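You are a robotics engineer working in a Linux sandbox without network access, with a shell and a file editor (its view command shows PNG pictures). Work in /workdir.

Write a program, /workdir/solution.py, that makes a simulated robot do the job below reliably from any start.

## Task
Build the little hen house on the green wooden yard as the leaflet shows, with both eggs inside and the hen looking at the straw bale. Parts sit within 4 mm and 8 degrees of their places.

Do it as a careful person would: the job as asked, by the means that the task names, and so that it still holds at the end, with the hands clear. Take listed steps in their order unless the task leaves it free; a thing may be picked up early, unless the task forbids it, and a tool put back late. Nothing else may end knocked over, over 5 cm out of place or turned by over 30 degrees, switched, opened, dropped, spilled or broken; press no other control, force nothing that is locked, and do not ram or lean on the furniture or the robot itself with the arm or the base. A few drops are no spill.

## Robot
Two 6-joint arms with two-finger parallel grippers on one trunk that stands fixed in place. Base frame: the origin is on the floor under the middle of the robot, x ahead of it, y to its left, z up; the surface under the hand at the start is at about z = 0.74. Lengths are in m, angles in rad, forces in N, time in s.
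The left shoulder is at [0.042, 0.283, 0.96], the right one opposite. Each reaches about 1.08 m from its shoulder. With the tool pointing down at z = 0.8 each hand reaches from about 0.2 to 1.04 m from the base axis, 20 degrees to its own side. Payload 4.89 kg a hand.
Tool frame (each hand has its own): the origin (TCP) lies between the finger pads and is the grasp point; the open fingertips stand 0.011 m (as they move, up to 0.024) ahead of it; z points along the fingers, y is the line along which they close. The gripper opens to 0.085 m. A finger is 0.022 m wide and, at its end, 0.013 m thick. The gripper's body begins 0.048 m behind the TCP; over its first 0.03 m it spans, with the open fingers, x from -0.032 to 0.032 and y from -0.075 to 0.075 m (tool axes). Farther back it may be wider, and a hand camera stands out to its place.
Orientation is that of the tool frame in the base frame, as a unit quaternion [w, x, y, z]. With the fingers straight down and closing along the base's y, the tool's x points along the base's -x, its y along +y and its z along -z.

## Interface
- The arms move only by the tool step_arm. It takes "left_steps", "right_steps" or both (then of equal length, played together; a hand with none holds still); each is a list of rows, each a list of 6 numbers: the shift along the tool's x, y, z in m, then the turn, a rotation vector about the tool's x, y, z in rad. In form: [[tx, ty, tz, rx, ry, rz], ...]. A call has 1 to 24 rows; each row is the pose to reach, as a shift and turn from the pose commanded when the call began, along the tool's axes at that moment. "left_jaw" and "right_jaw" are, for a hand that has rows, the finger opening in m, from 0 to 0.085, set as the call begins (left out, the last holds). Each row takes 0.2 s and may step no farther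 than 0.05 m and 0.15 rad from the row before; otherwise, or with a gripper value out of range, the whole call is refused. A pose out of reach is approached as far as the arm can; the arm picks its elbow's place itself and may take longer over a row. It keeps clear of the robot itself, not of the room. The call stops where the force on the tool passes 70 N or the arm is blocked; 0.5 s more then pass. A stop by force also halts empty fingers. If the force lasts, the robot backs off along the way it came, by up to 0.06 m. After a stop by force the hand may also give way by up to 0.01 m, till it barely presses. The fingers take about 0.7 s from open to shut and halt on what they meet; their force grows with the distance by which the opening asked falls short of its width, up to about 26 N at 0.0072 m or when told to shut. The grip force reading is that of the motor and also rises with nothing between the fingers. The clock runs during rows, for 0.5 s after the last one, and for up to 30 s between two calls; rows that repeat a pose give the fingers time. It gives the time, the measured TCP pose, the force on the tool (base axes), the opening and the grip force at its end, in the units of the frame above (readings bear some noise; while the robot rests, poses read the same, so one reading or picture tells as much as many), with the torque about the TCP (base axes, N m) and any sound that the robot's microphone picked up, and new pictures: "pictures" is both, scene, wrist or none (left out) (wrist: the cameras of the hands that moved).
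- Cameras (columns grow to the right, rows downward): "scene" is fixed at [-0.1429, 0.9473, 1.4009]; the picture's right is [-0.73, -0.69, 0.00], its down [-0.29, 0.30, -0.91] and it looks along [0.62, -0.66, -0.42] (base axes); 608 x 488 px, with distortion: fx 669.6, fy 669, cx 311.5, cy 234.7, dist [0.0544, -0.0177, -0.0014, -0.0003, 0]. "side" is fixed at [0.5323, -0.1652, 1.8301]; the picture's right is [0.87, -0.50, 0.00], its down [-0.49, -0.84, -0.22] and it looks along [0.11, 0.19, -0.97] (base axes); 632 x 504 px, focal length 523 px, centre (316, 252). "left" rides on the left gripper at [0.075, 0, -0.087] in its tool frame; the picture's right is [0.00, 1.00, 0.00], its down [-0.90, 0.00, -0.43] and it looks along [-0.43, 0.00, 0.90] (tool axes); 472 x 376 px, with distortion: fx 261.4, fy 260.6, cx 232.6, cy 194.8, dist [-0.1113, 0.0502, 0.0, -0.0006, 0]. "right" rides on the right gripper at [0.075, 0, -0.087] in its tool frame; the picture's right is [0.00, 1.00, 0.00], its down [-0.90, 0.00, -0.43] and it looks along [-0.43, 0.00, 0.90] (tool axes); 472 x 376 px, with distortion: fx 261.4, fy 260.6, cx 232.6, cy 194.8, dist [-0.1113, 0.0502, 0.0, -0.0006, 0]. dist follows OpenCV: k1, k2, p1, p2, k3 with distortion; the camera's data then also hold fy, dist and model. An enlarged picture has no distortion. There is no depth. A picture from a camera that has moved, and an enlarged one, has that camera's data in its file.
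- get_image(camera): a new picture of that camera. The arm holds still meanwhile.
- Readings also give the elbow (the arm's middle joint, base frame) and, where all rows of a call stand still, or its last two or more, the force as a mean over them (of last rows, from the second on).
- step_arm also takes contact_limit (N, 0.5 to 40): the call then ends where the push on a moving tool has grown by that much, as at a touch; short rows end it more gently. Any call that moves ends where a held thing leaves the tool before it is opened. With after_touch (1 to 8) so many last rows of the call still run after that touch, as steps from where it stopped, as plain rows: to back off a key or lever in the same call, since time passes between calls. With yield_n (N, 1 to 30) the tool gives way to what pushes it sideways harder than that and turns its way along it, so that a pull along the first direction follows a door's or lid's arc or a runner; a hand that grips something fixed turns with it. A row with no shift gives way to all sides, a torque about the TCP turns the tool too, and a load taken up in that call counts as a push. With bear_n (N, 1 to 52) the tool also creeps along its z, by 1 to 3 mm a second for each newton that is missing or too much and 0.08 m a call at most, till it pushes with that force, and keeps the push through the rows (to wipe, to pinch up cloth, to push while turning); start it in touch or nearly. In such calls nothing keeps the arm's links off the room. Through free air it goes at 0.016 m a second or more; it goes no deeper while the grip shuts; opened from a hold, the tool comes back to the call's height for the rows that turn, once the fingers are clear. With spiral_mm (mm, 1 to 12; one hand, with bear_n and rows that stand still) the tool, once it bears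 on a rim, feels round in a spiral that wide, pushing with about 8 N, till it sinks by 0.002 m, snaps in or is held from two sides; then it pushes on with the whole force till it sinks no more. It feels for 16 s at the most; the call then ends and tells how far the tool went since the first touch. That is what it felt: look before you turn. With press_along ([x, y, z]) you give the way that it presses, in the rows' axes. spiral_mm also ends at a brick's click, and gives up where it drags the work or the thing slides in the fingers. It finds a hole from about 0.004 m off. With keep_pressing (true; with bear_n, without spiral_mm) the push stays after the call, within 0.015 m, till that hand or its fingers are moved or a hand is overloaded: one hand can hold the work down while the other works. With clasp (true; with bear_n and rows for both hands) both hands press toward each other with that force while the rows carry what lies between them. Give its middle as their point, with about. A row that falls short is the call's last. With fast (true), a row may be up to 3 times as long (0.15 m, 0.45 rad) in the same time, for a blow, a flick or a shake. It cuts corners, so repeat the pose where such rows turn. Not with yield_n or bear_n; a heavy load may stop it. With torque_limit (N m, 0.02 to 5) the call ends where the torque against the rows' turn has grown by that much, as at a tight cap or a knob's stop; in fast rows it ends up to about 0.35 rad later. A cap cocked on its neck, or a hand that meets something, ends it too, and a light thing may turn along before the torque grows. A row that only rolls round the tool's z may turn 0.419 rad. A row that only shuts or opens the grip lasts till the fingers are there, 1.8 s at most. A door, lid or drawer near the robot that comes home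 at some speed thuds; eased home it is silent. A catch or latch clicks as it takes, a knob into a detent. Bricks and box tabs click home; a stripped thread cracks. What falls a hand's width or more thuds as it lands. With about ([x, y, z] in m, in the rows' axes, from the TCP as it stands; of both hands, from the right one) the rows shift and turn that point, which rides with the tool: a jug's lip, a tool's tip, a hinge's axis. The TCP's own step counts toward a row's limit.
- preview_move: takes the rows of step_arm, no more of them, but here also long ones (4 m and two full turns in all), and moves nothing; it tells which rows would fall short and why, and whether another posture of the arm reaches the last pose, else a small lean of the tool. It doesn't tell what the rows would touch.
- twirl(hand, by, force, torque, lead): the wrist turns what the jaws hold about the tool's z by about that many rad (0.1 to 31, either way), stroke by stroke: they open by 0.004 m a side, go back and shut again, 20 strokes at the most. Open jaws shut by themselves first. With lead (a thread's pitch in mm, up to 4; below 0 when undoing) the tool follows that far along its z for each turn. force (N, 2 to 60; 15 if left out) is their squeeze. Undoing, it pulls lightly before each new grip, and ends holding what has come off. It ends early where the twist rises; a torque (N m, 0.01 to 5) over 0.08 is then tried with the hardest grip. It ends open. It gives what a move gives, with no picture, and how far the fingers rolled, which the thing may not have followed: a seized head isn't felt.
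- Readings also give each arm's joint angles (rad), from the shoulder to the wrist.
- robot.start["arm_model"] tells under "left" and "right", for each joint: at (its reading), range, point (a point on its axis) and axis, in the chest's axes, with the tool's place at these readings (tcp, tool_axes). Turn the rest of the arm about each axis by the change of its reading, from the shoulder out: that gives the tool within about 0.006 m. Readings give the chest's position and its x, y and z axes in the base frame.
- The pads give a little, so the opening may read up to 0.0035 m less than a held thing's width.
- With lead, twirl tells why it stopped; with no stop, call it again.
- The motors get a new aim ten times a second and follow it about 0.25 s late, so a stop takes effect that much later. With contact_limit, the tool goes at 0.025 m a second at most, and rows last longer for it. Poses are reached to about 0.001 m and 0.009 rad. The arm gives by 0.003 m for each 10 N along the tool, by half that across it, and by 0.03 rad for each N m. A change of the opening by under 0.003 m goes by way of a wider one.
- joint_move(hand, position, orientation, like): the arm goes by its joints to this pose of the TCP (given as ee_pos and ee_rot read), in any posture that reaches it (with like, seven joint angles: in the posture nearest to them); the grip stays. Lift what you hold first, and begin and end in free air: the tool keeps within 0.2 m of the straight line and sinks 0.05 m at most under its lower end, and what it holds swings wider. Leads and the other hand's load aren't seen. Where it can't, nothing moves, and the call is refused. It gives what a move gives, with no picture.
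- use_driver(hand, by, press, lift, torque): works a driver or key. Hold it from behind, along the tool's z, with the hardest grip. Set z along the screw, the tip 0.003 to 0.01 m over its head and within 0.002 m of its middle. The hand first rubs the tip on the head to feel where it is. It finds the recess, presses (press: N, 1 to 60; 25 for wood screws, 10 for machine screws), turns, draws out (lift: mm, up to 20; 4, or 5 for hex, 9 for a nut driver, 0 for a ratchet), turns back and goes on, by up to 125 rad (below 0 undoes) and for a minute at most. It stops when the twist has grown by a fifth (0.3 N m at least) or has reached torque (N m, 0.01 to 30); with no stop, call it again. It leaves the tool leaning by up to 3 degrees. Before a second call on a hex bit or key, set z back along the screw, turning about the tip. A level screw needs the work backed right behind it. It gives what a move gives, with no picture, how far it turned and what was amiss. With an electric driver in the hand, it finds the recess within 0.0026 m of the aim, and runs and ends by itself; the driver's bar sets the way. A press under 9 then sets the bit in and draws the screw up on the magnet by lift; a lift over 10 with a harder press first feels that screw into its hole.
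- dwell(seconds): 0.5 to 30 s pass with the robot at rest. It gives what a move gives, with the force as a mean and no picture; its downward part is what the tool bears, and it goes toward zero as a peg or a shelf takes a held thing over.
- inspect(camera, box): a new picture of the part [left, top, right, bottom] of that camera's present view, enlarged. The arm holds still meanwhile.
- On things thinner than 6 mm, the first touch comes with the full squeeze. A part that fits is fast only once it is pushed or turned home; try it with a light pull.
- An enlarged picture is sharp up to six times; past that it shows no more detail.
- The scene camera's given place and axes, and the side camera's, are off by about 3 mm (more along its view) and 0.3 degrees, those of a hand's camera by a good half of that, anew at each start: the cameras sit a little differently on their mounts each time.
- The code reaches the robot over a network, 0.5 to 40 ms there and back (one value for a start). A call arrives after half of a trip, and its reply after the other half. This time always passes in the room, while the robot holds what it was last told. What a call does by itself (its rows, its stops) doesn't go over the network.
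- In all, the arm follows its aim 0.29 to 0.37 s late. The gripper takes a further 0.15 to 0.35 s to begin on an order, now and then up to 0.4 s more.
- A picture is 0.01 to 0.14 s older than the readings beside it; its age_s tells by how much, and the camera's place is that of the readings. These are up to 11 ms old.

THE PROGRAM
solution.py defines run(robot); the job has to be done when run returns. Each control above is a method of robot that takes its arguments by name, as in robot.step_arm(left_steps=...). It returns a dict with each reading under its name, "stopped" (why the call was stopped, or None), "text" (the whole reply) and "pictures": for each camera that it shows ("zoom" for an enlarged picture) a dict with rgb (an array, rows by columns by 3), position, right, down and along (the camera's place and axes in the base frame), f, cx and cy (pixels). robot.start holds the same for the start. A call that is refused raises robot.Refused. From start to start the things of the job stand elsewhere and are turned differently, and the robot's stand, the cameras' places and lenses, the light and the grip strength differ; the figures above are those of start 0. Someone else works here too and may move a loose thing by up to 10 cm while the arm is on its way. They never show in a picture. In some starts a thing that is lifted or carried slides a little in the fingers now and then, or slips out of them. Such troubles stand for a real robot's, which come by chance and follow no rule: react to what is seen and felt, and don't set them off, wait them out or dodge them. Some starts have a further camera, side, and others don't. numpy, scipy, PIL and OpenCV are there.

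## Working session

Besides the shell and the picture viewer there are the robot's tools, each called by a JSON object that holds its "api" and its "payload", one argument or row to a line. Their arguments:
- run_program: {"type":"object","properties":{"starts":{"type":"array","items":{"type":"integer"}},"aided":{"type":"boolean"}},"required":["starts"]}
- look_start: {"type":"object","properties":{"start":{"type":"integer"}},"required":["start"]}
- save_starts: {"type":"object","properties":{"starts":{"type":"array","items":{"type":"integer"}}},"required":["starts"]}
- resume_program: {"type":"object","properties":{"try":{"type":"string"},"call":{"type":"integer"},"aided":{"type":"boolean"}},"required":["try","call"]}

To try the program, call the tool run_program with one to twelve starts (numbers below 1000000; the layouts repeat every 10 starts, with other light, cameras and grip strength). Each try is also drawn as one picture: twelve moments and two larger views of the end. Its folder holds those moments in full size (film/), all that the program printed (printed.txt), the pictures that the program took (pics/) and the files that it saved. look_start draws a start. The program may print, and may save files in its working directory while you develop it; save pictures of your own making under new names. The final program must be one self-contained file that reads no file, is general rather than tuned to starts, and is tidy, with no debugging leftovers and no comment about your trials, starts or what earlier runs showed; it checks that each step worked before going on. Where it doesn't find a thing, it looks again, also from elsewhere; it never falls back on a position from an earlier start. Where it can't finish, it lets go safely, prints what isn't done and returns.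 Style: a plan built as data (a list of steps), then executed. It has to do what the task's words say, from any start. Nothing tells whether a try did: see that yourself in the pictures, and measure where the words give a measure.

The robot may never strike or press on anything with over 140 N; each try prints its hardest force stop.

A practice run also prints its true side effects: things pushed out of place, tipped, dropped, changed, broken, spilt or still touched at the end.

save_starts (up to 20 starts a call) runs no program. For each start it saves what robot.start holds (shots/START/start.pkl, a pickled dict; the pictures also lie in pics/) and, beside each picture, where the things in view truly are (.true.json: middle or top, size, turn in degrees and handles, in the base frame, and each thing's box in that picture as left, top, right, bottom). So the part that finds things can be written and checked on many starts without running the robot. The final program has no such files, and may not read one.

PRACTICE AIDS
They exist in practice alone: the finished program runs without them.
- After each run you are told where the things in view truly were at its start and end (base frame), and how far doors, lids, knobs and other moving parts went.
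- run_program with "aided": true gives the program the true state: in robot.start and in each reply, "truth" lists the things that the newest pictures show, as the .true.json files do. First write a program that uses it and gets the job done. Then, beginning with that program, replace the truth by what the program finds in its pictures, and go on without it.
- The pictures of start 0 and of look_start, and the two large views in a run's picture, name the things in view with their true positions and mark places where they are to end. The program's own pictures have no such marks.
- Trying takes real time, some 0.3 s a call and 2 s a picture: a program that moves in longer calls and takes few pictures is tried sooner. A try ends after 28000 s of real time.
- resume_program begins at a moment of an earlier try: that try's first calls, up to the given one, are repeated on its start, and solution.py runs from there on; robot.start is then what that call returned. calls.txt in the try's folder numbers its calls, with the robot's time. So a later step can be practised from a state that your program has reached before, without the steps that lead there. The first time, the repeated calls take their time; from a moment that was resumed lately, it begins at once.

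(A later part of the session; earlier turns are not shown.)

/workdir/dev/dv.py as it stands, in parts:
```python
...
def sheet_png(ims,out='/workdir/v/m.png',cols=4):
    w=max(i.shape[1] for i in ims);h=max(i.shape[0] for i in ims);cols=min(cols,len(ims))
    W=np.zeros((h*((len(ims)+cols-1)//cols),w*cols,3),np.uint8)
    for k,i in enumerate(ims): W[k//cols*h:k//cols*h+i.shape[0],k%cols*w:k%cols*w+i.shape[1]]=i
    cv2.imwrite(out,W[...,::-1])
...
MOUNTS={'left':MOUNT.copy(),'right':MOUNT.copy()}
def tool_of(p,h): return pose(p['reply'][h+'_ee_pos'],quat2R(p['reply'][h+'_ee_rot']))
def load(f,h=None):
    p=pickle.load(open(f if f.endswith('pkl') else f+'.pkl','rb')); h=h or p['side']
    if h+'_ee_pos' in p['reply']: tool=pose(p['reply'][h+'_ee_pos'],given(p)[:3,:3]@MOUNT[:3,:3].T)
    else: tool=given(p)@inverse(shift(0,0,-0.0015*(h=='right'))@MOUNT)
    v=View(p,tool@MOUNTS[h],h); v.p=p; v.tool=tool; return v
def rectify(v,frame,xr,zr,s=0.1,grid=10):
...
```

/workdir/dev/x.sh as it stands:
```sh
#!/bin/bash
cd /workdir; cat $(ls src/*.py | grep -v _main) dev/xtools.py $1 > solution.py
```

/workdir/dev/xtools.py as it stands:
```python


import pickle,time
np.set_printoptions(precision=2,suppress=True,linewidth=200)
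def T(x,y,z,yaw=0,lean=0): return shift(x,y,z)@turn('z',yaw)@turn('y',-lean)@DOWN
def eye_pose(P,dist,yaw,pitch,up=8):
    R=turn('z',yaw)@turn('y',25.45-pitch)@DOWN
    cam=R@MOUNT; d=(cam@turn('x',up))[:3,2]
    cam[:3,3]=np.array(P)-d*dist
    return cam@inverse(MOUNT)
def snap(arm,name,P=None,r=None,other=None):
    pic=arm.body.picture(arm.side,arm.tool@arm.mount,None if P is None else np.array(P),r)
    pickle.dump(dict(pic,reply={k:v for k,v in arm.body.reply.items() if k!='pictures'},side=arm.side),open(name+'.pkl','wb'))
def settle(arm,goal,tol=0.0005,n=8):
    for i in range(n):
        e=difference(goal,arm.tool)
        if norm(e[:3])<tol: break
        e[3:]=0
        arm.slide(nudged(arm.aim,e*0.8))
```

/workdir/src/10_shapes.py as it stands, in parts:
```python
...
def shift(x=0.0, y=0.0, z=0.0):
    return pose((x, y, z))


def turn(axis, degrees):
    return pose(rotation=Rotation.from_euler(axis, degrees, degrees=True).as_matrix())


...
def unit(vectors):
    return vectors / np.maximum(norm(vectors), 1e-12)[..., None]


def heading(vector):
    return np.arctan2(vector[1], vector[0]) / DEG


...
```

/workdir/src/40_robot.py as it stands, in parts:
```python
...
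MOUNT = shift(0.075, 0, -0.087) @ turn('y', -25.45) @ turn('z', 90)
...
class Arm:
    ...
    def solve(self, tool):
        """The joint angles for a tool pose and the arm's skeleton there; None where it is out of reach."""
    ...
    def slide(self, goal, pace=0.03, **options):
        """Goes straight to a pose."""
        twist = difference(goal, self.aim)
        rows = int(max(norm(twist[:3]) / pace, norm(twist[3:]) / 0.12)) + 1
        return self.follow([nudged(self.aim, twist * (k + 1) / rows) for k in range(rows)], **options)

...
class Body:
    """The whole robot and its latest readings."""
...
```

View /workdir/v/m.png

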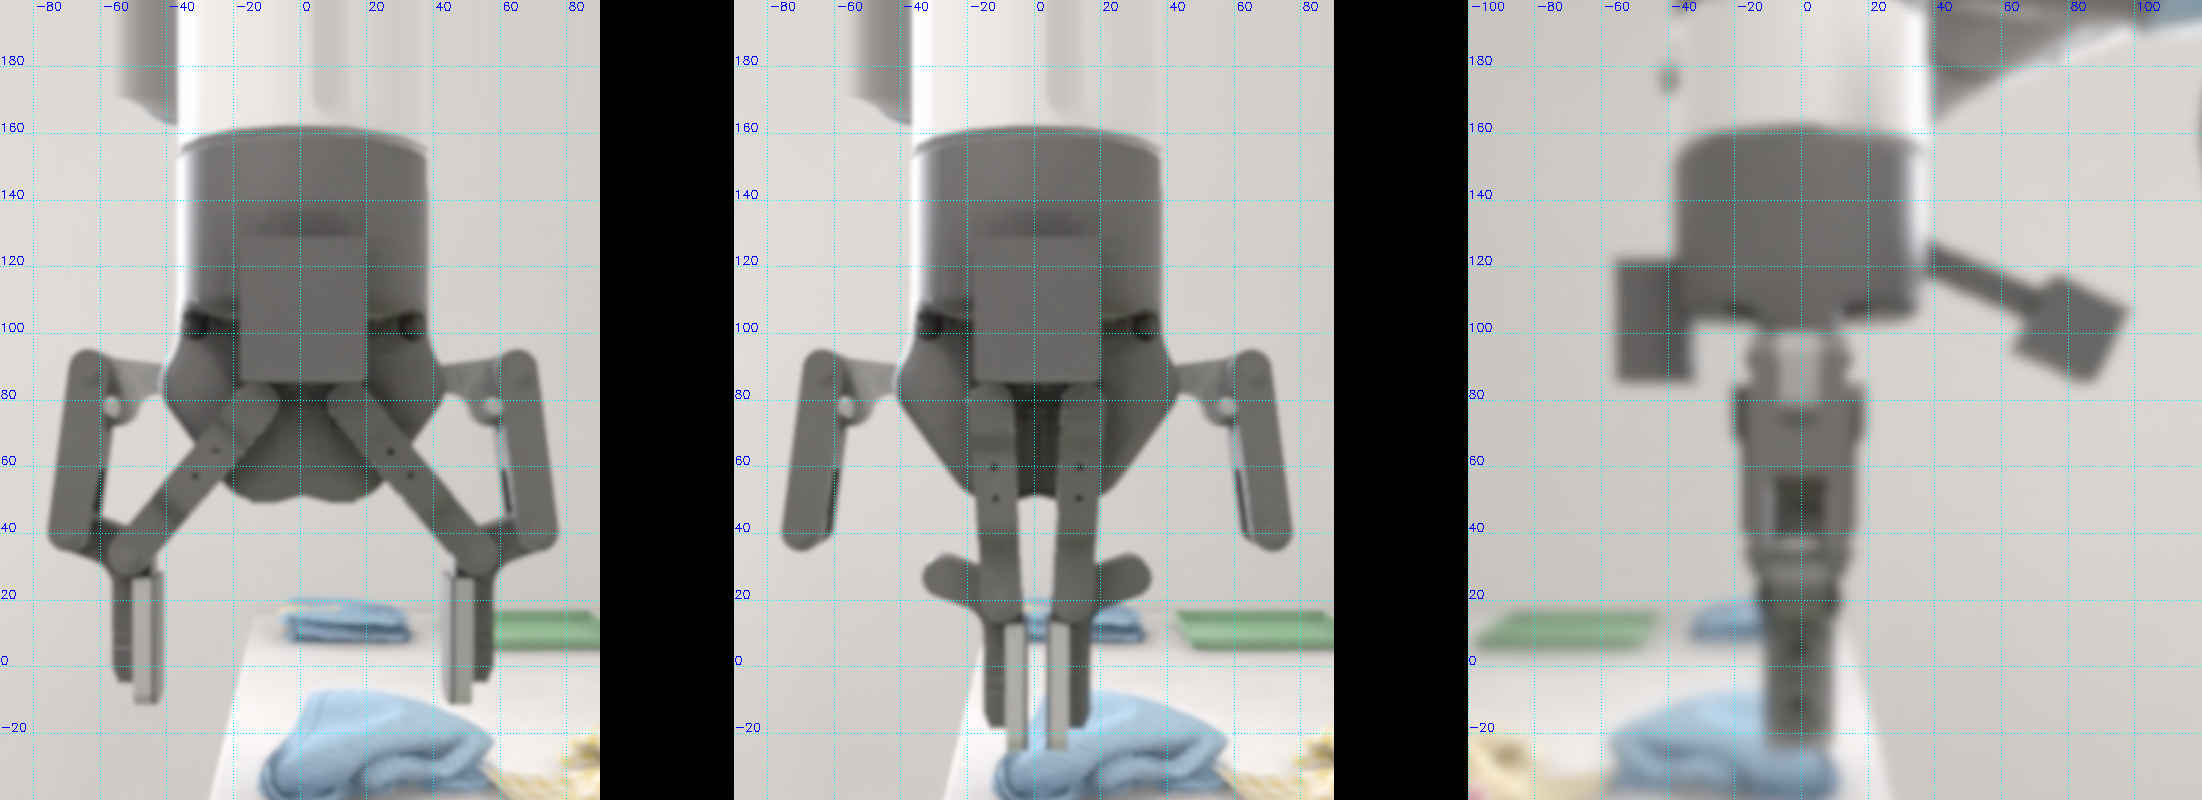

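```bash
cd /workdir; cat > /tmp/a.py <<'E'
exec(open('/workdir/dev/dv.py').read())
MOUNTS.update(pickle.load(open('/workdir/dev/mounts0.pkl','rb')))
D='/workdir/runs/009_start0/';D4='/workdir/runs/004_start0/'
ims=[]
v=load(D4+'hen1','right'); ims.append(rectify(v,shift(0.601,-0.344,0.76)@turn('z',-90),(-35,38),(-5,70),0.11,5))
v=load(D+'hen_0'); g=tool_of(v.p,'right'); ims.append(rectify(v,g@turn('x',180)@shift(0,-0.007,0),(-55,20),(-65,10),0.11,5))
v=load(D+'egg_1'); g=tool_of(v.p,'right'); ims.append(rectify(v,g@turn('x',180)@turn('z',90),(-20,20),(-40,5),0.07,5))
sheet_png(ims)
E
python3 /tmp/a.py; grep -n -i "hen\|egg" runs/009_start0/printed.txt
```

```text
17:hen None
18:hen width 0.0142 26.1 [ 608.8 -355.5  815.4] [ 0.4 -0.3 -0.2]
20:hen back stopped in row 8 (right hand): the force on the tool changed by as much as was asked; the commanded pose now lies on the row's line, as far along as the tool got [0.3 0.1 0.1] [-0.7 -0.3 -0.1]
21:egg None
22:egg width 0.0248 26.1 [ 680.  -264.6  794.2] [ 0.8 -0.1 -1.1]
24:egg back None [-0.1  0.5  0.2] [-0.2 -0.5  2.1]
```

View /workdir/v/m.png

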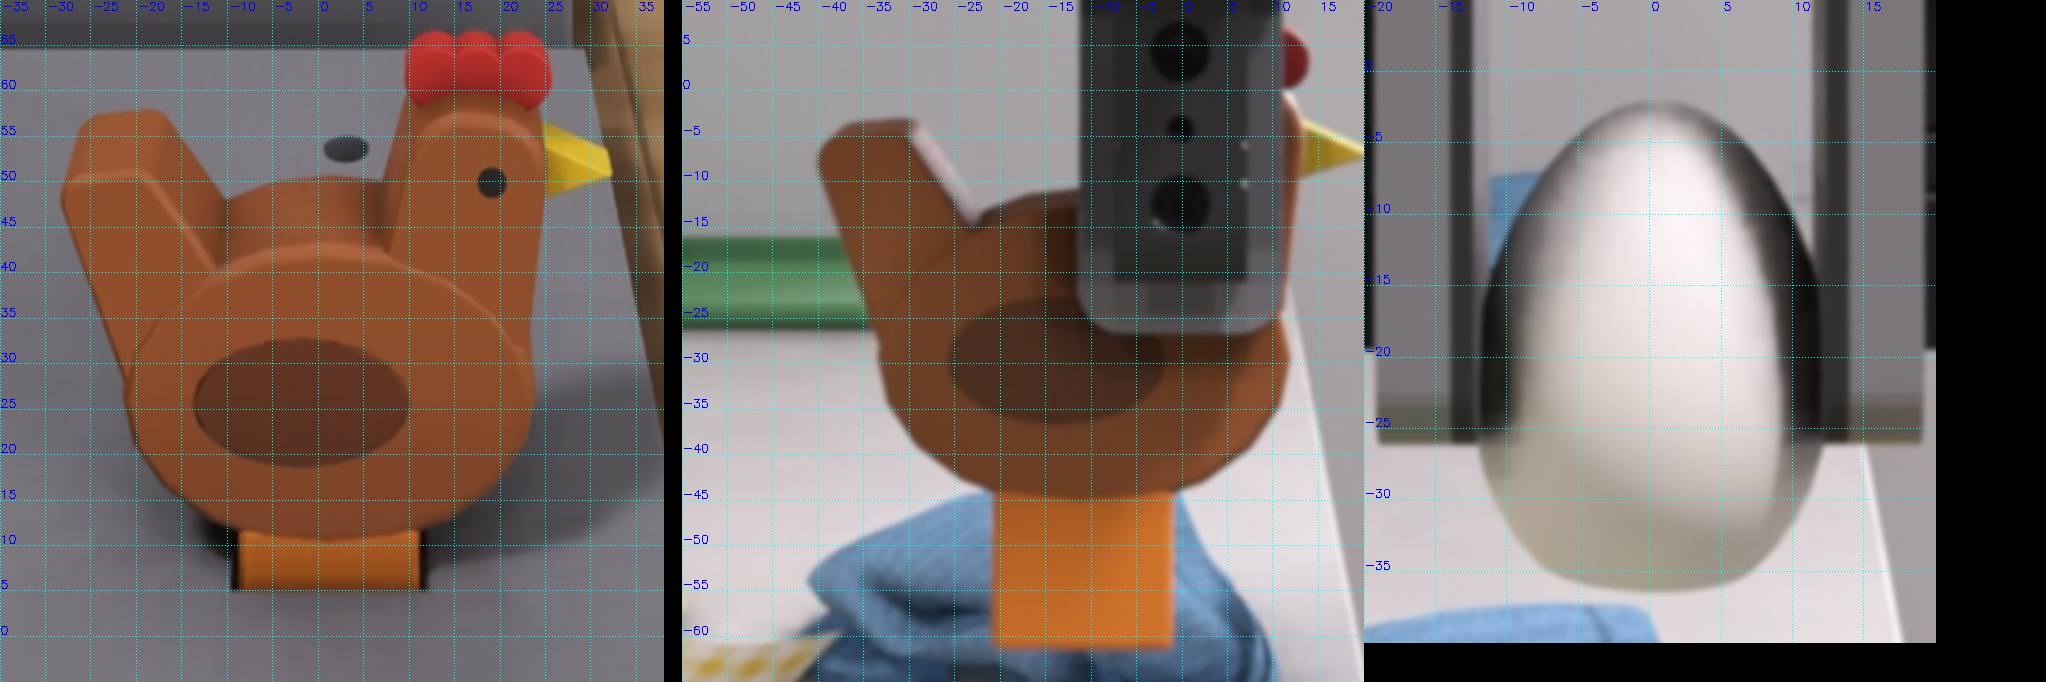

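```bash
cd /workdir; cat > dev/e2.py <<'E'
def run(robot):
    t0=time.time()
    b=Body(robot); L,R=b.arms['left'],b.arms['right']
    truth=robot.start['truth']; pickle.dump(truth,open('truth.pkl','wb'))
    things=truth['things'] if isinstance(truth,dict) else truth
    posts=[t['centre'] for t in things if t['name']=='grooved post']
    H=np.array([min(p[0] for p in posts)+.115,posts[0][1]-.177,.774])
    def go(A,g):
        for i in range(60):
            if A.solve(g) is not None: break
            g=shift(*(0.005*unit((A.base-g[:3,3])*[1,1,0])))@g
        y0,y1=heading(-A.aim[:3,0]),heading(-g[:3,0])
        if abs(y0-y1)>150: A.slide(T(*(A.aim[:3,3]+g[:3,3])/2,(y0+y1)/2),pace=.045)
        A.slide(g,pace=.045,rest=2)
    def raw(A,name,box):
        pic=robot.inspect(camera=A.side,box=box)['pictures']['zoom']
        pickle.dump(dict(pic,reply={k:v for k,v in b.reply.items() if k not in('pictures','truth')},side=A.side),open(name+'.pkl','wb'))
    for A,O in((R,L),(L,R)):
        s=A.sign; h=A.side[0]
        go(O,T(0.5,0.4*O.sign,1.05))
        for k,(yaw,pitch) in enumerate([(0,22),(70,25),(-70,25),(0,45)]):
            go(A,eye_pose(H+[-0.04,0,0],0.26,yaw*s,pitch)); snap(A,f'{h}y{k}',H+[-0.04,0,0],0.12)
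        for k,(dx,dy,yaw) in enumerate([(-.11,.17,0),(-.11,.38,0),(.15,.36,130),(.15,.12,130)]):
            g=T(0,0,0,yaw*s); g[:3,3]=[H[0]+dx,H[1]+s*dy,1.10]-(g@MOUNT)[:3,3]
            go(A,g); snap(A,f'{h}s{k}')
            raw(A,f'{h}s{k}a',[20,10,256,198]); raw(A,f'{h}s{k}b',[216,10,452,198])
        if s<0:
            V=np.array([t['centre'] for t in things if t['name']=='weather vane'][0])
            for k,(yaw,pitch) in enumerate([(0,22),(-110,25),(100,25)]):
                go(A,eye_pose(V,0.27,yaw,pitch)); snap(A,f'vane{k}',V,0.06)
    print(time.time()-t0)
E
dev/x.sh dev/e2.py
```

```text
(no output)
```

{"api": "run_program", "payload": {
  "starts": [30,33,35],
  "aided": true
}}

```text
start 30: the program ran to its end; ended at 76 s after 57 calls; force stops 0; side effects: none; picture: runs/010_start30/film.png
truly, at the start (base frame, m): grooved post middle [0.61, 0.202, 0.805], turned -90.0 degrees; grooved post middle [0.685, 0.202, 0.805], turned -90.0 degrees; grooved post middle [0.76, 0.202, 0.805], turned -90.0 degrees; grooved post middle [0.835, 0.202, 0.805], turned -90.0 degrees; plain wall middle [0.808, -0.234, 0.791], turned 0.0 degrees; window wall middle [0.808, -0.278, 0.791], turned 0.0 degrees; doorway wall middle [0.808, -0.322, 0.791], turned 0.0 degrees; window wall middle [0.808, -0.366, 0.791], turned 0.0 degrees; ceiling frame middle [0.669, 0.388, 0.753], turned 20.0 degrees; roof gable middle [0.808, -0.145, 0.786], turned 0.0 degrees; roof gable middle [0.808, -0.189, 0.786], turned 0.0 degrees; hen house roof middle [0.849, 0.422, 0.786], turned 92.0 degrees; weather vane middle [0.584, -0.122, 0.756], turned -77.0 degrees; nesting block middle [0.874, -0.067, 0.758], turned 94.0 degrees; wooden egg middle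 [0.68, -0.265, 0.776], turned -90.0 degrees; wooden egg middle [0.608, -0.265, 0.776], turned -90.0 degrees
truly, at the end (base frame, m): grooved post middle [0.61, 0.202, 0.805], turned -90.0 degrees; grooved post middle [0.685, 0.202, 0.805], turned -90.0 degrees; grooved post middle [0.76, 0.202, 0.805], turned -90.0 degrees; grooved post middle [0.835, 0.202, 0.805], turned -90.0 degrees; plain wall middle [0.808, -0.234, 0.791], turned 0.0 degrees; window wall middle [0.808, -0.278, 0.791], turned 0.0 degrees; doorway wall middle [0.808, -0.322, 0.791], turned 0.0 degrees; window wall middle [0.808, -0.366, 0.791], turned 0.0 degrees; ceiling frame middle [0.669, 0.388, 0.753], turned 20.0 degrees; roof gable middle [0.808, -0.145, 0.786], turned 0.0 degrees; roof gable middle [0.808, -0.189, 0.786], turned 0.0 degrees; hen house roof middle [0.849, 0.422, 0.786], turned 92.0 degrees; weather vane middle [0.584, -0.122, 0.756], turned -77.0 degrees; nesting block middle [0.874, -0.067, 0.758], turned 94.0 degrees; wooden egg middle [0.68, -0.265, 0.776], turned -90.0 degrees; wooden egg middle [0.608, -0.265, 0.776], turned -90.0 degrees
78.18272733688354

start 33: the program ran to its end; ended at 76 s after 57 calls; force stops 0; side effects: none; picture: runs/010_start33/film.png
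truly, at the start (base frame, m): grooved post middle [0.51, 0.302, 0.805], turned -90.0 degrees; grooved post middle [0.585, 0.302, 0.805], turned -90.0 degrees; grooved post middle [0.66, 0.302, 0.805], turned -90.0 degrees; grooved post middle [0.735, 0.302, 0.805], turned -90.0 degrees; plain wall middle [0.708, -0.135, 0.791], turned 0.0 degrees; window wall middle [0.708, -0.179, 0.791], turned 0.0 degrees; doorway wall middle [0.708, -0.223, 0.791], turned 0.0 degrees; window wall middle [0.708, -0.267, 0.791], turned 0.0 degrees; ceiling frame middle [0.538, 0.507, 0.753], turned 8.0 degrees; roof gable middle [0.708, -0.045, 0.786], turned 0.0 degrees; roof gable middle [0.708, -0.089, 0.786], turned 0.0 degrees; hen house roof middle [0.769, 0.485, 0.786], turned 56.0 degrees; weather vane middle [0.807, -0.261, 0.751], turned -133.0 degrees; nesting block middle [0.509, -0.344, 0.75], turned -160.0 degrees; wooden egg middle [0.58, -0.165, 0.776], turned -90.0 degrees; wooden egg middle [0.508, -0.165, 0.776], turned -90.0 degrees
truly, at the end (base frame, m): grooved post middle [0.51, 0.302, 0.805], turned -90.0 degrees; grooved post middle [0.585, 0.302, 0.805], turned -90.0 degrees; grooved post middle [0.66, 0.302, 0.805], turned -90.0 degrees; grooved post middle [0.735, 0.302, 0.805], turned -90.0 degrees; plain wall middle [0.708, -0.135, 0.791], turned 0.0 degrees; window wall middle [0.708, -0.179, 0.791], turned 0.0 degrees; doorway wall middle [0.708, -0.223, 0.791], turned 0.0 degrees; window wall middle [0.708, -0.267, 0.791], turned 0.0 degrees; ceiling frame middle [0.538, 0.507, 0.753], turned 8.0 degrees; roof gable middle [0.708, -0.045, 0.786], turned 0.0 degrees; roof gable middle [0.708, -0.089, 0.786], turned 0.0 degrees; hen house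 roof middle [0.769, 0.485, 0.786], turned 56.0 degrees; weather vane middle [0.807, -0.261, 0.751], turned -133.0 degrees; nesting block middle [0.509, -0.344, 0.75], turned -160.0 degrees; wooden egg middle [0.58, -0.165, 0.776], turned -90.0 degrees; wooden egg middle [0.508, -0.165, 0.776], turned -90.0 degrees
78.66794490814209

start 35: the program ran to its end; ended at 78 s after 57 calls; force stops 0; side effects: none; picture: runs/010_start35/film.png
truly, at the start (base frame, m): grooved post middle [0.71, 0.152, 0.805], turned -90.0 degrees; grooved post middle [0.785, 0.152, 0.805], turned -90.0 degrees; grooved post middle [0.86, 0.152, 0.805], turned -90.0 degrees; grooved post middle [0.935, 0.152, 0.805], turned -90.0 degrees; plain wall middle [0.908, -0.284, 0.791], turned 0.0 degrees; window wall middle [0.908, -0.328, 0.791], turned 0.0 degrees; doorway wall middle [0.908, -0.372, 0.791], turned 0.0 degrees; window wall middle [0.908, -0.416, 0.791], turned 0.0 degrees; ceiling frame middle [0.73, 0.344, 0.753], turned 75.0 degrees; roof gable middle [0.908, -0.195, 0.786], turned 0.0 degrees; roof gable middle [0.908, -0.239, 0.786], turned 0.0 degrees; hen house roof middle [0.958, 0.312, 0.786], turned -169.0 degrees; weather vane middle [0.816, -0.451, 0.749], turned 128.0 degrees; nesting block middle [0.78, -0.22, 0.758], turned -90.0 degrees; wooden egg middle [0.78, -0.315, 0.776], turned -90.0 degrees; wooden egg middle [0.708, -0.315, 0.776], turned -90.0 degrees
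truly, at the end (base frame, m): grooved post middle [0.71, 0.152, 0.805], turned -90.0 degrees; grooved post middle [0.785, 0.152, 0.805], turned -90.0 degrees; grooved post middle [0.86, 0.152, 0.805], turned -90.0 degrees; grooved post middle [0.935, 0.152, 0.805], turned -90.0 degrees; plain wall middle [0.908, -0.284, 0.791], turned 0.0 degrees; window wall middle [0.908, -0.328, 0.791], turned 0.0 degrees; doorway wall middle [0.908, -0.372, 0.791], turned 0.0 degrees; window wall middle [0.908, -0.416, 0.791], turned 0.0 degrees; ceiling frame middle [0.73, 0.344, 0.753], turned 75.0 degrees; roof gable middle [0.908, -0.195, 0.786], turned 0.0 degrees; roof gable middle [0.908, -0.239, 0.786], turned 0.0 degrees; hen house roof middle [0.958, 0.312, 0.786], turned -169.0 degrees; weather vane middle [0.816, -0.451, 0.749], turned 128.0 degrees; nesting block middle [0.78, -0.22, 0.758], turned -90.0 degrees; wooden egg middle [0.78, -0.315, 0.776], turned -90.0 degrees; wooden egg middle [0.708, -0.315, 0.776], turned -90.0 degrees
77.31604170799255
```

```bash
cd /workdir; ls -d runs/*; for d in runs/01*; do cat $d/printed.txt; stat -c '%y %n' $d/ry0.pkl $d/ls3b.pkl; done
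```

```text
runs/002_start0
runs/003_start0
runs/004_start0
runs/005_start10
runs/006_start10
runs/007_start20
runs/008_start0
runs/009_start0
runs/010_start30
runs/010_start33
runs/010_start35
78.18272733688354
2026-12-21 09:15:10.052224657 +0000 runs/010_start30/ry0.pkl
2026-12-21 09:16:24.151611013 +0000 runs/010_start30/ls3b.pkl
78.66794490814209
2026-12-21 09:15:08.945452070 +0000 runs/010_start33/ry0.pkl
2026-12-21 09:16:24.576394911 +0000 runs/010_start33/ls3b.pkl
77.31604170799255
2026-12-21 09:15:09.961262707 +0000 runs/010_start35/ry0.pkl
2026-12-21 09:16:23.262042671 +0000 runs/010_start35/ls3b.pkl
```

{"api": "run_program", "payload": {
  "starts": [31,32,34,36,37,38,39],
  "aided": true
}}

```text
start 31: the program ran to its end; ended at 77 s after 57 calls; force stops 0; side effects: none; picture: runs/011_start31/film.png
truly, at the start (base frame, m): grooved post middle [0.66, 0.252, 0.805], turned -90.0 degrees; grooved post middle [0.735, 0.252, 0.805], turned -90.0 degrees; grooved post middle [0.81, 0.252, 0.805], turned -90.0 degrees; grooved post middle [0.885, 0.252, 0.805], turned -90.0 degrees; plain wall middle [0.858, -0.185, 0.791], turned 0.0 degrees; window wall middle [0.858, -0.229, 0.791], turned 0.0 degrees; doorway wall middle [0.858, -0.273, 0.791], turned 0.0 degrees; window wall middle [0.858, -0.317, 0.791], turned 0.0 degrees; ceiling frame middle [0.684, 0.44, 0.753], turned -27.0 degrees; roof gable middle [0.858, -0.095, 0.786], turned 0.0 degrees; roof gable middle [0.858, -0.139, 0.786], turned 0.0 degrees; hen house roof middle [0.925, 0.434, 0.786], turned -93.0 degrees; weather vane middle [0.603, -0.202, 0.765], turned -147.0 degrees; nesting block middle [0.787, -0.394, 0.75], turned 22.0 degrees; wooden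 egg middle [0.73, -0.215, 0.776], turned -90.0 degrees; wooden egg middle [0.658, -0.215, 0.776], turned -90.0 degrees
truly, at the end (base frame, m): grooved post middle [0.66, 0.252, 0.805], turned -90.0 degrees; grooved post middle [0.735, 0.252, 0.805], turned -90.0 degrees; grooved post middle [0.81, 0.252, 0.805], turned -90.0 degrees; grooved post middle [0.885, 0.252, 0.805], turned -90.0 degrees; plain wall middle [0.858, -0.185, 0.791], turned 0.0 degrees; window wall middle [0.858, -0.229, 0.791], turned 0.0 degrees; doorway wall middle [0.858, -0.273, 0.791], turned 0.0 degrees; window wall middle [0.858, -0.317, 0.791], turned 0.0 degrees; ceiling frame middle [0.684, 0.44, 0.753], turned -27.0 degrees; roof gable middle [0.858, -0.095, 0.786], turned 0.0 degrees; roof gable middle [0.858, -0.139, 0.786], turned 0.0 degrees; hen house roof middle [0.925, 0.434, 0.786], turned -93.0 degrees; weather vane middle [0.603, -0.202, 0.765], turned -147.0 degrees; nesting block middle [0.787, -0.394, 0.75], turned 22.0 degrees; wooden egg middle [0.73, -0.215, 0.776], turned -90.0 degrees; wooden egg middle [0.658, -0.215, 0.776], turned -90.0 degrees
85.09565258026123

start 32: the program ran to its end; ended at 76 s after 57 calls; force stops 0; side effects: none; picture: runs/011_start32/film.png
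truly, at the start (base frame, m): grooved post middle [0.56, 0.302, 0.805], turned -90.0 degrees; grooved post middle [0.635, 0.302, 0.805], turned -90.0 degrees; grooved post middle [0.71, 0.302, 0.805], turned -90.0 degrees; grooved post middle [0.785, 0.302, 0.805], turned -90.0 degrees; plain wall middle [0.758, -0.135, 0.791], turned 0.0 degrees; window wall middle [0.758, -0.179, 0.791], turned 0.0 degrees; doorway wall middle [0.758, -0.223, 0.791], turned 0.0 degrees; window wall middle [0.758, -0.267, 0.791], turned 0.0 degrees; ceiling frame middle [0.572, 0.497, 0.753], turned 65.0 degrees; roof gable middle [0.758, -0.045, 0.786], turned 0.0 degrees; roof gable middle [0.758, -0.089, 0.786], turned 0.0 degrees; hen house roof middle [0.795, 0.533, 0.786], turned 14.0 degrees; weather vane middle [0.664, -0.214, 0.77], turned -92.0 degrees; nesting block middle [0.849, 0.058, 0.758], turned -140.0 degrees; wooden egg middle [0.63, -0.165, 0.776], turned -90.0 degrees; wooden egg middle [0.558, -0.165, 0.776], turned -90.0 degrees
truly, at the end (base frame, m): grooved post middle [0.56, 0.302, 0.805], turned -90.0 degrees; grooved post middle [0.635, 0.302, 0.805], turned -90.0 degrees; grooved post middle [0.71, 0.302, 0.805], turned -90.0 degrees; grooved post middle [0.785, 0.302, 0.805], turned -90.0 degrees; plain wall middle [0.758, -0.135, 0.791], turned 0.0 degrees; window wall middle [0.758, -0.179, 0.791], turned 0.0 degrees; doorway wall middle [0.758, -0.223, 0.791], turned 0.0 degrees; window wall middle [0.758, -0.267, 0.791], turned 0.0 degrees; ceiling frame middle [0.572, 0.497, 0.753], turned 65.0 degrees; roof gable middle [0.758, -0.045, 0.786], turned 0.0 degrees; roof gable middle [0.758, -0.089, 0.786], turned 0.0 degrees; hen house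 roof middle [0.795, 0.533, 0.786], turned 14.0 degrees; weather vane middle [0.664, -0.214, 0.77], turned -92.0 degrees; nesting block middle [0.849, 0.058, 0.758], turned -140.0 degrees; wooden egg middle [0.63, -0.165, 0.776], turned -90.0 degrees; wooden egg middle [0.558, -0.165, 0.776], turned -90.0 degrees
81.82329297065735

start 34: the program ran to its end; ended at 78 s after 57 calls; force stops 0; side effects: none; picture: runs/011_start34/film.png
truly, at the start (base frame, m): grooved post middle [0.61, 0.202, 0.805], turned -90.0 degrees; grooved post middle [0.685, 0.202, 0.805], turned -90.0 degrees; grooved post middle [0.76, 0.202, 0.805], turned -90.0 degrees; grooved post middle [0.835, 0.202, 0.805], turned -90.0 degrees; plain wall middle [0.808, -0.235, 0.791], turned 0.0 degrees; window wall middle [0.808, -0.279, 0.791], turned 0.0 degrees; doorway wall middle [0.808, -0.323, 0.791], turned 0.0 degrees; window wall middle [0.808, -0.367, 0.791], turned 0.0 degrees; ceiling frame middle [0.667, 0.339, 0.753], turned -95.0 degrees; roof gable middle [0.808, -0.145, 0.786], turned 0.0 degrees; roof gable middle [0.808, -0.189, 0.786], turned 0.0 degrees; hen house roof middle [0.841, 0.403, 0.786], turned 96.0 degrees; weather vane middle [0.908, -0.366, 0.751], turned -151.0 degrees; nesting block middle [0.676, -0.151, 0.758], turned 134.0 degrees; wooden egg middle [0.68, -0.265, 0.776], turned -90.0 degrees; wooden egg middle [0.608, -0.265, 0.776], turned -90.0 degrees
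truly, at the end (base frame, m): grooved post middle [0.61, 0.202, 0.805], turned -90.0 degrees; grooved post middle [0.685, 0.202, 0.805], turned -90.0 degrees; grooved post middle [0.76, 0.202, 0.805], turned -90.0 degrees; grooved post middle [0.835, 0.202, 0.805], turned -90.0 degrees; plain wall middle [0.808, -0.235, 0.791], turned 0.0 degrees; window wall middle [0.808, -0.279, 0.791], turned 0.0 degrees; doorway wall middle [0.808, -0.323, 0.791], turned 0.0 degrees; window wall middle [0.808, -0.367, 0.791], turned 0.0 degrees; ceiling frame middle [0.667, 0.339, 0.753], turned -95.0 degrees; roof gable middle [0.808, -0.145, 0.786], turned 0.0 degrees; roof gable middle [0.808, -0.189, 0.786], turned 0.0 degrees; hen house roof middle [0.841, 0.403, 0.786], turned 96.0 degrees; weather vane middle [0.908, -0.366, 0.751], turned -151.0 degrees; nesting block middle [0.676, -0.151, 0.758], turned 134.0 degrees; wooden egg middle [0.68, -0.265, 0.776], turned -90.0 degrees; wooden egg middle [0.608, -0.265, 0.776], turned -90.0 degrees
84.04129576683044

start 36: the program ran to its end; ended at 76 s after 57 calls; force stops 0; side effects: none; picture: runs/011_start36/film.png
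truly, at the start (base frame, m): grooved post middle [0.56, 0.252, 0.805], turned -90.0 degrees; grooved post middle [0.635, 0.252, 0.805], turned -90.0 degrees; grooved post middle [0.71, 0.252, 0.805], turned -90.0 degrees; grooved post middle [0.785, 0.252, 0.805], turned -90.0 degrees; plain wall middle [0.758, -0.185, 0.791], turned 0.0 degrees; window wall middle [0.758, -0.229, 0.791], turned 0.0 degrees; doorway wall middle [0.758, -0.273, 0.791], turned 0.0 degrees; window wall middle [0.758, -0.317, 0.791], turned 0.0 degrees; ceiling frame middle [0.593, 0.431, 0.753], turned -73.0 degrees; roof gable middle [0.758, -0.095, 0.786], turned 0.0 degrees; roof gable middle [0.758, -0.139, 0.786], turned 0.0 degrees; hen house roof middle [0.804, 0.441, 0.786], turned 16.0 degrees; weather vane middle [0.598, -0.156, 0.756], turned -68.0 degrees; nesting block middle [0.858, 0.007, 0.757], turned 59.0 degrees; wooden egg middle [0.63, -0.215, 0.776], turned -90.0 degrees; wooden egg middle [0.558, -0.215, 0.776], turned -90.0 degrees
truly, at the end (base frame, m): grooved post middle [0.56, 0.252, 0.805], turned -90.0 degrees; grooved post middle [0.635, 0.252, 0.805], turned -90.0 degrees; grooved post middle [0.71, 0.252, 0.805], turned -90.0 degrees; grooved post middle [0.785, 0.252, 0.805], turned -90.0 degrees; plain wall middle [0.758, -0.185, 0.791], turned 0.0 degrees; window wall middle [0.758, -0.229, 0.791], turned 0.0 degrees; doorway wall middle [0.758, -0.273, 0.791], turned 0.0 degrees; window wall middle [0.758, -0.317, 0.791], turned 0.0 degrees; ceiling frame middle [0.593, 0.431, 0.753], turned -73.0 degrees; roof gable middle [0.758, -0.095, 0.786], turned 0.0 degrees; roof gable middle [0.758, -0.139, 0.786], turned 0.0 degrees; hen house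 roof middle [0.804, 0.441, 0.786], turned 16.0 degrees; weather vane middle [0.598, -0.156, 0.756], turned -68.0 degrees; nesting block middle [0.858, 0.007, 0.757], turned 59.0 degrees; wooden egg middle [0.63, -0.215, 0.776], turned -90.0 degrees; wooden egg middle [0.558, -0.215, 0.776], turned -90.0 degrees
80.10722637176514

start 37: the program ran to its end; ended at 79 s after 57 calls; force stops 0; side effects: none; picture: runs/011_start37/film.png
truly, at the start (base frame, m): grooved post middle [0.71, 0.102, 0.805], turned -90.0 degrees; grooved post middle [0.785, 0.102, 0.805], turned -90.0 degrees; grooved post middle [0.86, 0.102, 0.805], turned -90.0 degrees; grooved post middle [0.935, 0.102, 0.805], turned -90.0 degrees; plain wall middle [0.908, -0.334, 0.791], turned 0.0 degrees; window wall middle [0.908, -0.378, 0.791], turned 0.0 degrees; doorway wall middle [0.908, -0.422, 0.791], turned 0.0 degrees; window wall middle [0.908, -0.466, 0.791], turned 0.0 degrees; ceiling frame middle [0.746, 0.289, 0.753], turned 92.0 degrees; roof gable middle [0.908, -0.245, 0.786], turned 0.0 degrees; roof gable middle [0.908, -0.289, 0.786], turned 0.0 degrees; hen house roof middle [0.953, 0.313, 0.786], turned 65.0 degrees; weather vane middle [0.748, -0.304, 0.756], turned -75.0 degrees; nesting block middle [0.778, -0.545, 0.75], turned -95.0 degrees; wooden egg middle [0.78, -0.365, 0.776], turned -90.0 degrees; wooden egg middle [0.708, -0.365, 0.776], turned -90.0 degrees
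truly, at the end (base frame, m): grooved post middle [0.71, 0.102, 0.805], turned -90.0 degrees; grooved post middle [0.785, 0.102, 0.805], turned -90.0 degrees; grooved post middle [0.86, 0.102, 0.805], turned -90.0 degrees; grooved post middle [0.935, 0.102, 0.805], turned -90.0 degrees; plain wall middle [0.908, -0.334, 0.791], turned 0.0 degrees; window wall middle [0.908, -0.378, 0.791], turned 0.0 degrees; doorway wall middle [0.908, -0.422, 0.791], turned 0.0 degrees; window wall middle [0.908, -0.466, 0.791], turned 0.0 degrees; ceiling frame middle [0.746, 0.289, 0.753], turned 92.0 degrees; roof gable middle [0.908, -0.245, 0.786], turned 0.0 degrees; roof gable middle [0.908, -0.289, 0.786], turned 0.0 degrees; hen house roof middle [0.953, 0.313, 0.786], turned 65.0 degrees; weather vane middle [0.748, -0.304, 0.756], turned -75.0 degrees; nesting block middle [0.778, -0.545, 0.75], turned -95.0 degrees; wooden egg middle [0.78, -0.365, 0.776], turned -90.0 degrees; wooden egg middle [0.708, -0.365, 0.776], turned -90.0 degrees
88.63590335845947

start 38: the program ran to its end; ended at 76 s after 57 calls; force stops 0; side effects: none; picture: runs/011_start38/film.png
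truly, at the start (base frame, m): grooved post middle [0.61, 0.102, 0.805], turned -90.0 degrees; grooved post middle [0.685, 0.102, 0.805], turned -90.0 degrees; grooved post middle [0.76, 0.102, 0.805], turned -90.0 degrees; grooved post middle [0.835, 0.102, 0.805], turned -90.0 degrees; plain wall middle [0.808, -0.334, 0.791], turned 0.0 degrees; window wall middle [0.808, -0.378, 0.791], turned 0.0 degrees; doorway wall middle [0.808, -0.422, 0.791], turned 0.0 degrees; window wall middle [0.808, -0.466, 0.791], turned 0.0 degrees; ceiling frame middle [0.638, 0.245, 0.753], turned -90.0 degrees; roof gable middle [0.808, -0.245, 0.786], turned 0.0 degrees; roof gable middle [0.808, -0.289, 0.786], turned 0.0 degrees; hen house roof middle [0.864, 0.274, 0.789], turned -70.0 degrees; weather vane middle [0.832, -0.179, 0.756], turned -75.0 degrees; nesting block middle [0.932, -0.151, 0.75], turned -78.0 degrees; wooden egg middle [0.68, -0.365, 0.776], turned -90.0 degrees; wooden egg middle [0.608, -0.365, 0.776], turned -90.0 degrees
truly, at the end (base frame, m): grooved post middle [0.61, 0.102, 0.805], turned -90.0 degrees; grooved post middle [0.685, 0.102, 0.805], turned -90.0 degrees; grooved post middle [0.76, 0.102, 0.805], turned -90.0 degrees; grooved post middle [0.835, 0.102, 0.805], turned -90.0 degrees; plain wall middle [0.808, -0.334, 0.791], turned 0.0 degrees; window wall middle [0.808, -0.378, 0.791], turned 0.0 degrees; doorway wall middle [0.808, -0.422, 0.791], turned 0.0 degrees; window wall middle [0.808, -0.466, 0.791], turned 0.0 degrees; ceiling frame middle [0.638, 0.245, 0.753], turned -90.0 degrees; roof gable middle [0.808, -0.245, 0.786], turned 0.0 degrees; roof gable middle [0.808, -0.289, 0.786], turned 0.0 degrees; hen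 house roof middle [0.864, 0.274, 0.789], turned -70.0 degrees; weather vane middle [0.832, -0.179, 0.756], turned -75.0 degrees; nesting block middle [0.932, -0.151, 0.75], turned -78.0 degrees; wooden egg middle [0.68, -0.365, 0.776], turned -90.0 degrees; wooden egg middle [0.608, -0.365, 0.776], turned -90.0 degrees
85.1054859161377

start 39: the program ran to its end; ended at 77 s after 57 calls; force stops 0; side effects: none; picture: runs/011_start39/film.png
truly, at the start (base frame, m): grooved post middle [0.56, 0.302, 0.805], turned -90.0 degrees; grooved post middle [0.635, 0.302, 0.805], turned -90.0 degrees; grooved post middle [0.71, 0.302, 0.805], turned -90.0 degrees; grooved post middle [0.785, 0.302, 0.805], turned -90.0 degrees; plain wall middle [0.758, -0.135, 0.791], turned 0.0 degrees; window wall middle [0.758, -0.179, 0.791], turned 0.0 degrees; doorway wall middle [0.758, -0.223, 0.791], turned 0.0 degrees; window wall middle [0.758, -0.267, 0.791], turned 0.0 degrees; ceiling frame middle [0.588, 0.445, 0.753], turned -90.0 degrees; roof gable middle [0.758, -0.045, 0.786], turned 0.0 degrees; roof gable middle [0.758, -0.089, 0.786], turned 0.0 degrees; hen house roof middle [0.798, 0.446, 0.79], turned 99.0 degrees; weather vane middle [0.506, -0.264, 0.765], turned -45.0 degrees; nesting block middle [0.517, -0.09, 0.758], turned -95.0 degrees; wooden egg middle [0.63, -0.165, 0.776], turned -90.0 degrees; wooden egg middle [0.558, -0.165, 0.776], turned -90.0 degrees
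truly, at the end (base frame, m): grooved post middle [0.56, 0.302, 0.805], turned -90.0 degrees; grooved post middle [0.635, 0.302, 0.805], turned -90.0 degrees; grooved post middle [0.71, 0.302, 0.805], turned -90.0 degrees; grooved post middle [0.785, 0.302, 0.805], turned -90.0 degrees; plain wall middle [0.758, -0.135, 0.791], turned 0.0 degrees; window wall middle [0.758, -0.179, 0.791], turned 0.0 degrees; doorway wall middle [0.758, -0.223, 0.791], turned 0.0 degrees; window wall middle [0.758, -0.267, 0.791], turned 0.0 degrees; ceiling frame middle [0.588, 0.445, 0.753], turned -90.0 degrees; roof gable middle [0.758, -0.045, 0.786], turned 0.0 degrees; roof gable middle [0.758, -0.089, 0.786], turned 0.0 degrees; hen house roof middle [0.798, 0.446, 0.79], turned 99.0 degrees; weather vane middle [0.506, -0.264, 0.765], turned -45.0 degrees; nesting block middle [0.517, -0.09, 0.758], turned -95.0 degrees; wooden egg middle [0.63, -0.165, 0.776], turned -90.0 degrees; wooden egg middle [0.558, -0.165, 0.776], turned -90.0 degrees
83.43999409675598
```

```bash
cd /workdir; for d in runs/011*; do stat -c '%y %n' $d/ry0.pkl $d/ls3b.pkl; done
cat > /tmp/a.py <<'E'
exec(open('/workdir/dev/dv.py').read())
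D='/workdir/runs/010_start33/'
ims=[]
for n in 'rs0 rs1 rs2 rs3 ls0 ls1 ls2 ls3 rs1a rs1b rs2a rs2b vane0 vane1 vane2 ry1'.split():
    v=load(D+n); ims.append((v.rgb*255).astype(np.uint8))
sheet_png(ims)
E
python3 /tmp/a.py
```

```text
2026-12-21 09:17:21.404642989 +0000 runs/011_start31/ry0.pkl
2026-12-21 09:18:41.805245276 +0000 runs/011_start31/ls3b.pkl
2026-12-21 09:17:55.169850913 +0000 runs/011_start32/ry0.pkl
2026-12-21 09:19:13.288854543 +0000 runs/011_start32/ls3b.pkl
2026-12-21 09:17:51.830406232 +0000 runs/011_start34/ry0.pkl
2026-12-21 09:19:10.596750047 +0000 runs/011_start34/ls3b.pkl
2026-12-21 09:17:53.578413190 +0000 runs/011_start36/ry0.pkl
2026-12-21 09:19:09.648366490 +0000 runs/011_start36/ls3b.pkl
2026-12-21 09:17:23.752472781 +0000 runs/011_start37/ry0.pkl
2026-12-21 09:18:47.030419510 +0000 runs/011_start37/ls3b.pkl
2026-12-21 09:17:22.885403040 +0000 runs/011_start38/ry0.pkl
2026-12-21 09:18:43.736825786 +0000 runs/011_start38/ls3b.pkl
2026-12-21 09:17:22.176045409 +0000 runs/011_start39/ry0.pkl
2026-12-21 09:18:40.439493986 +0000 runs/011_start39/ls3b.pkl
```

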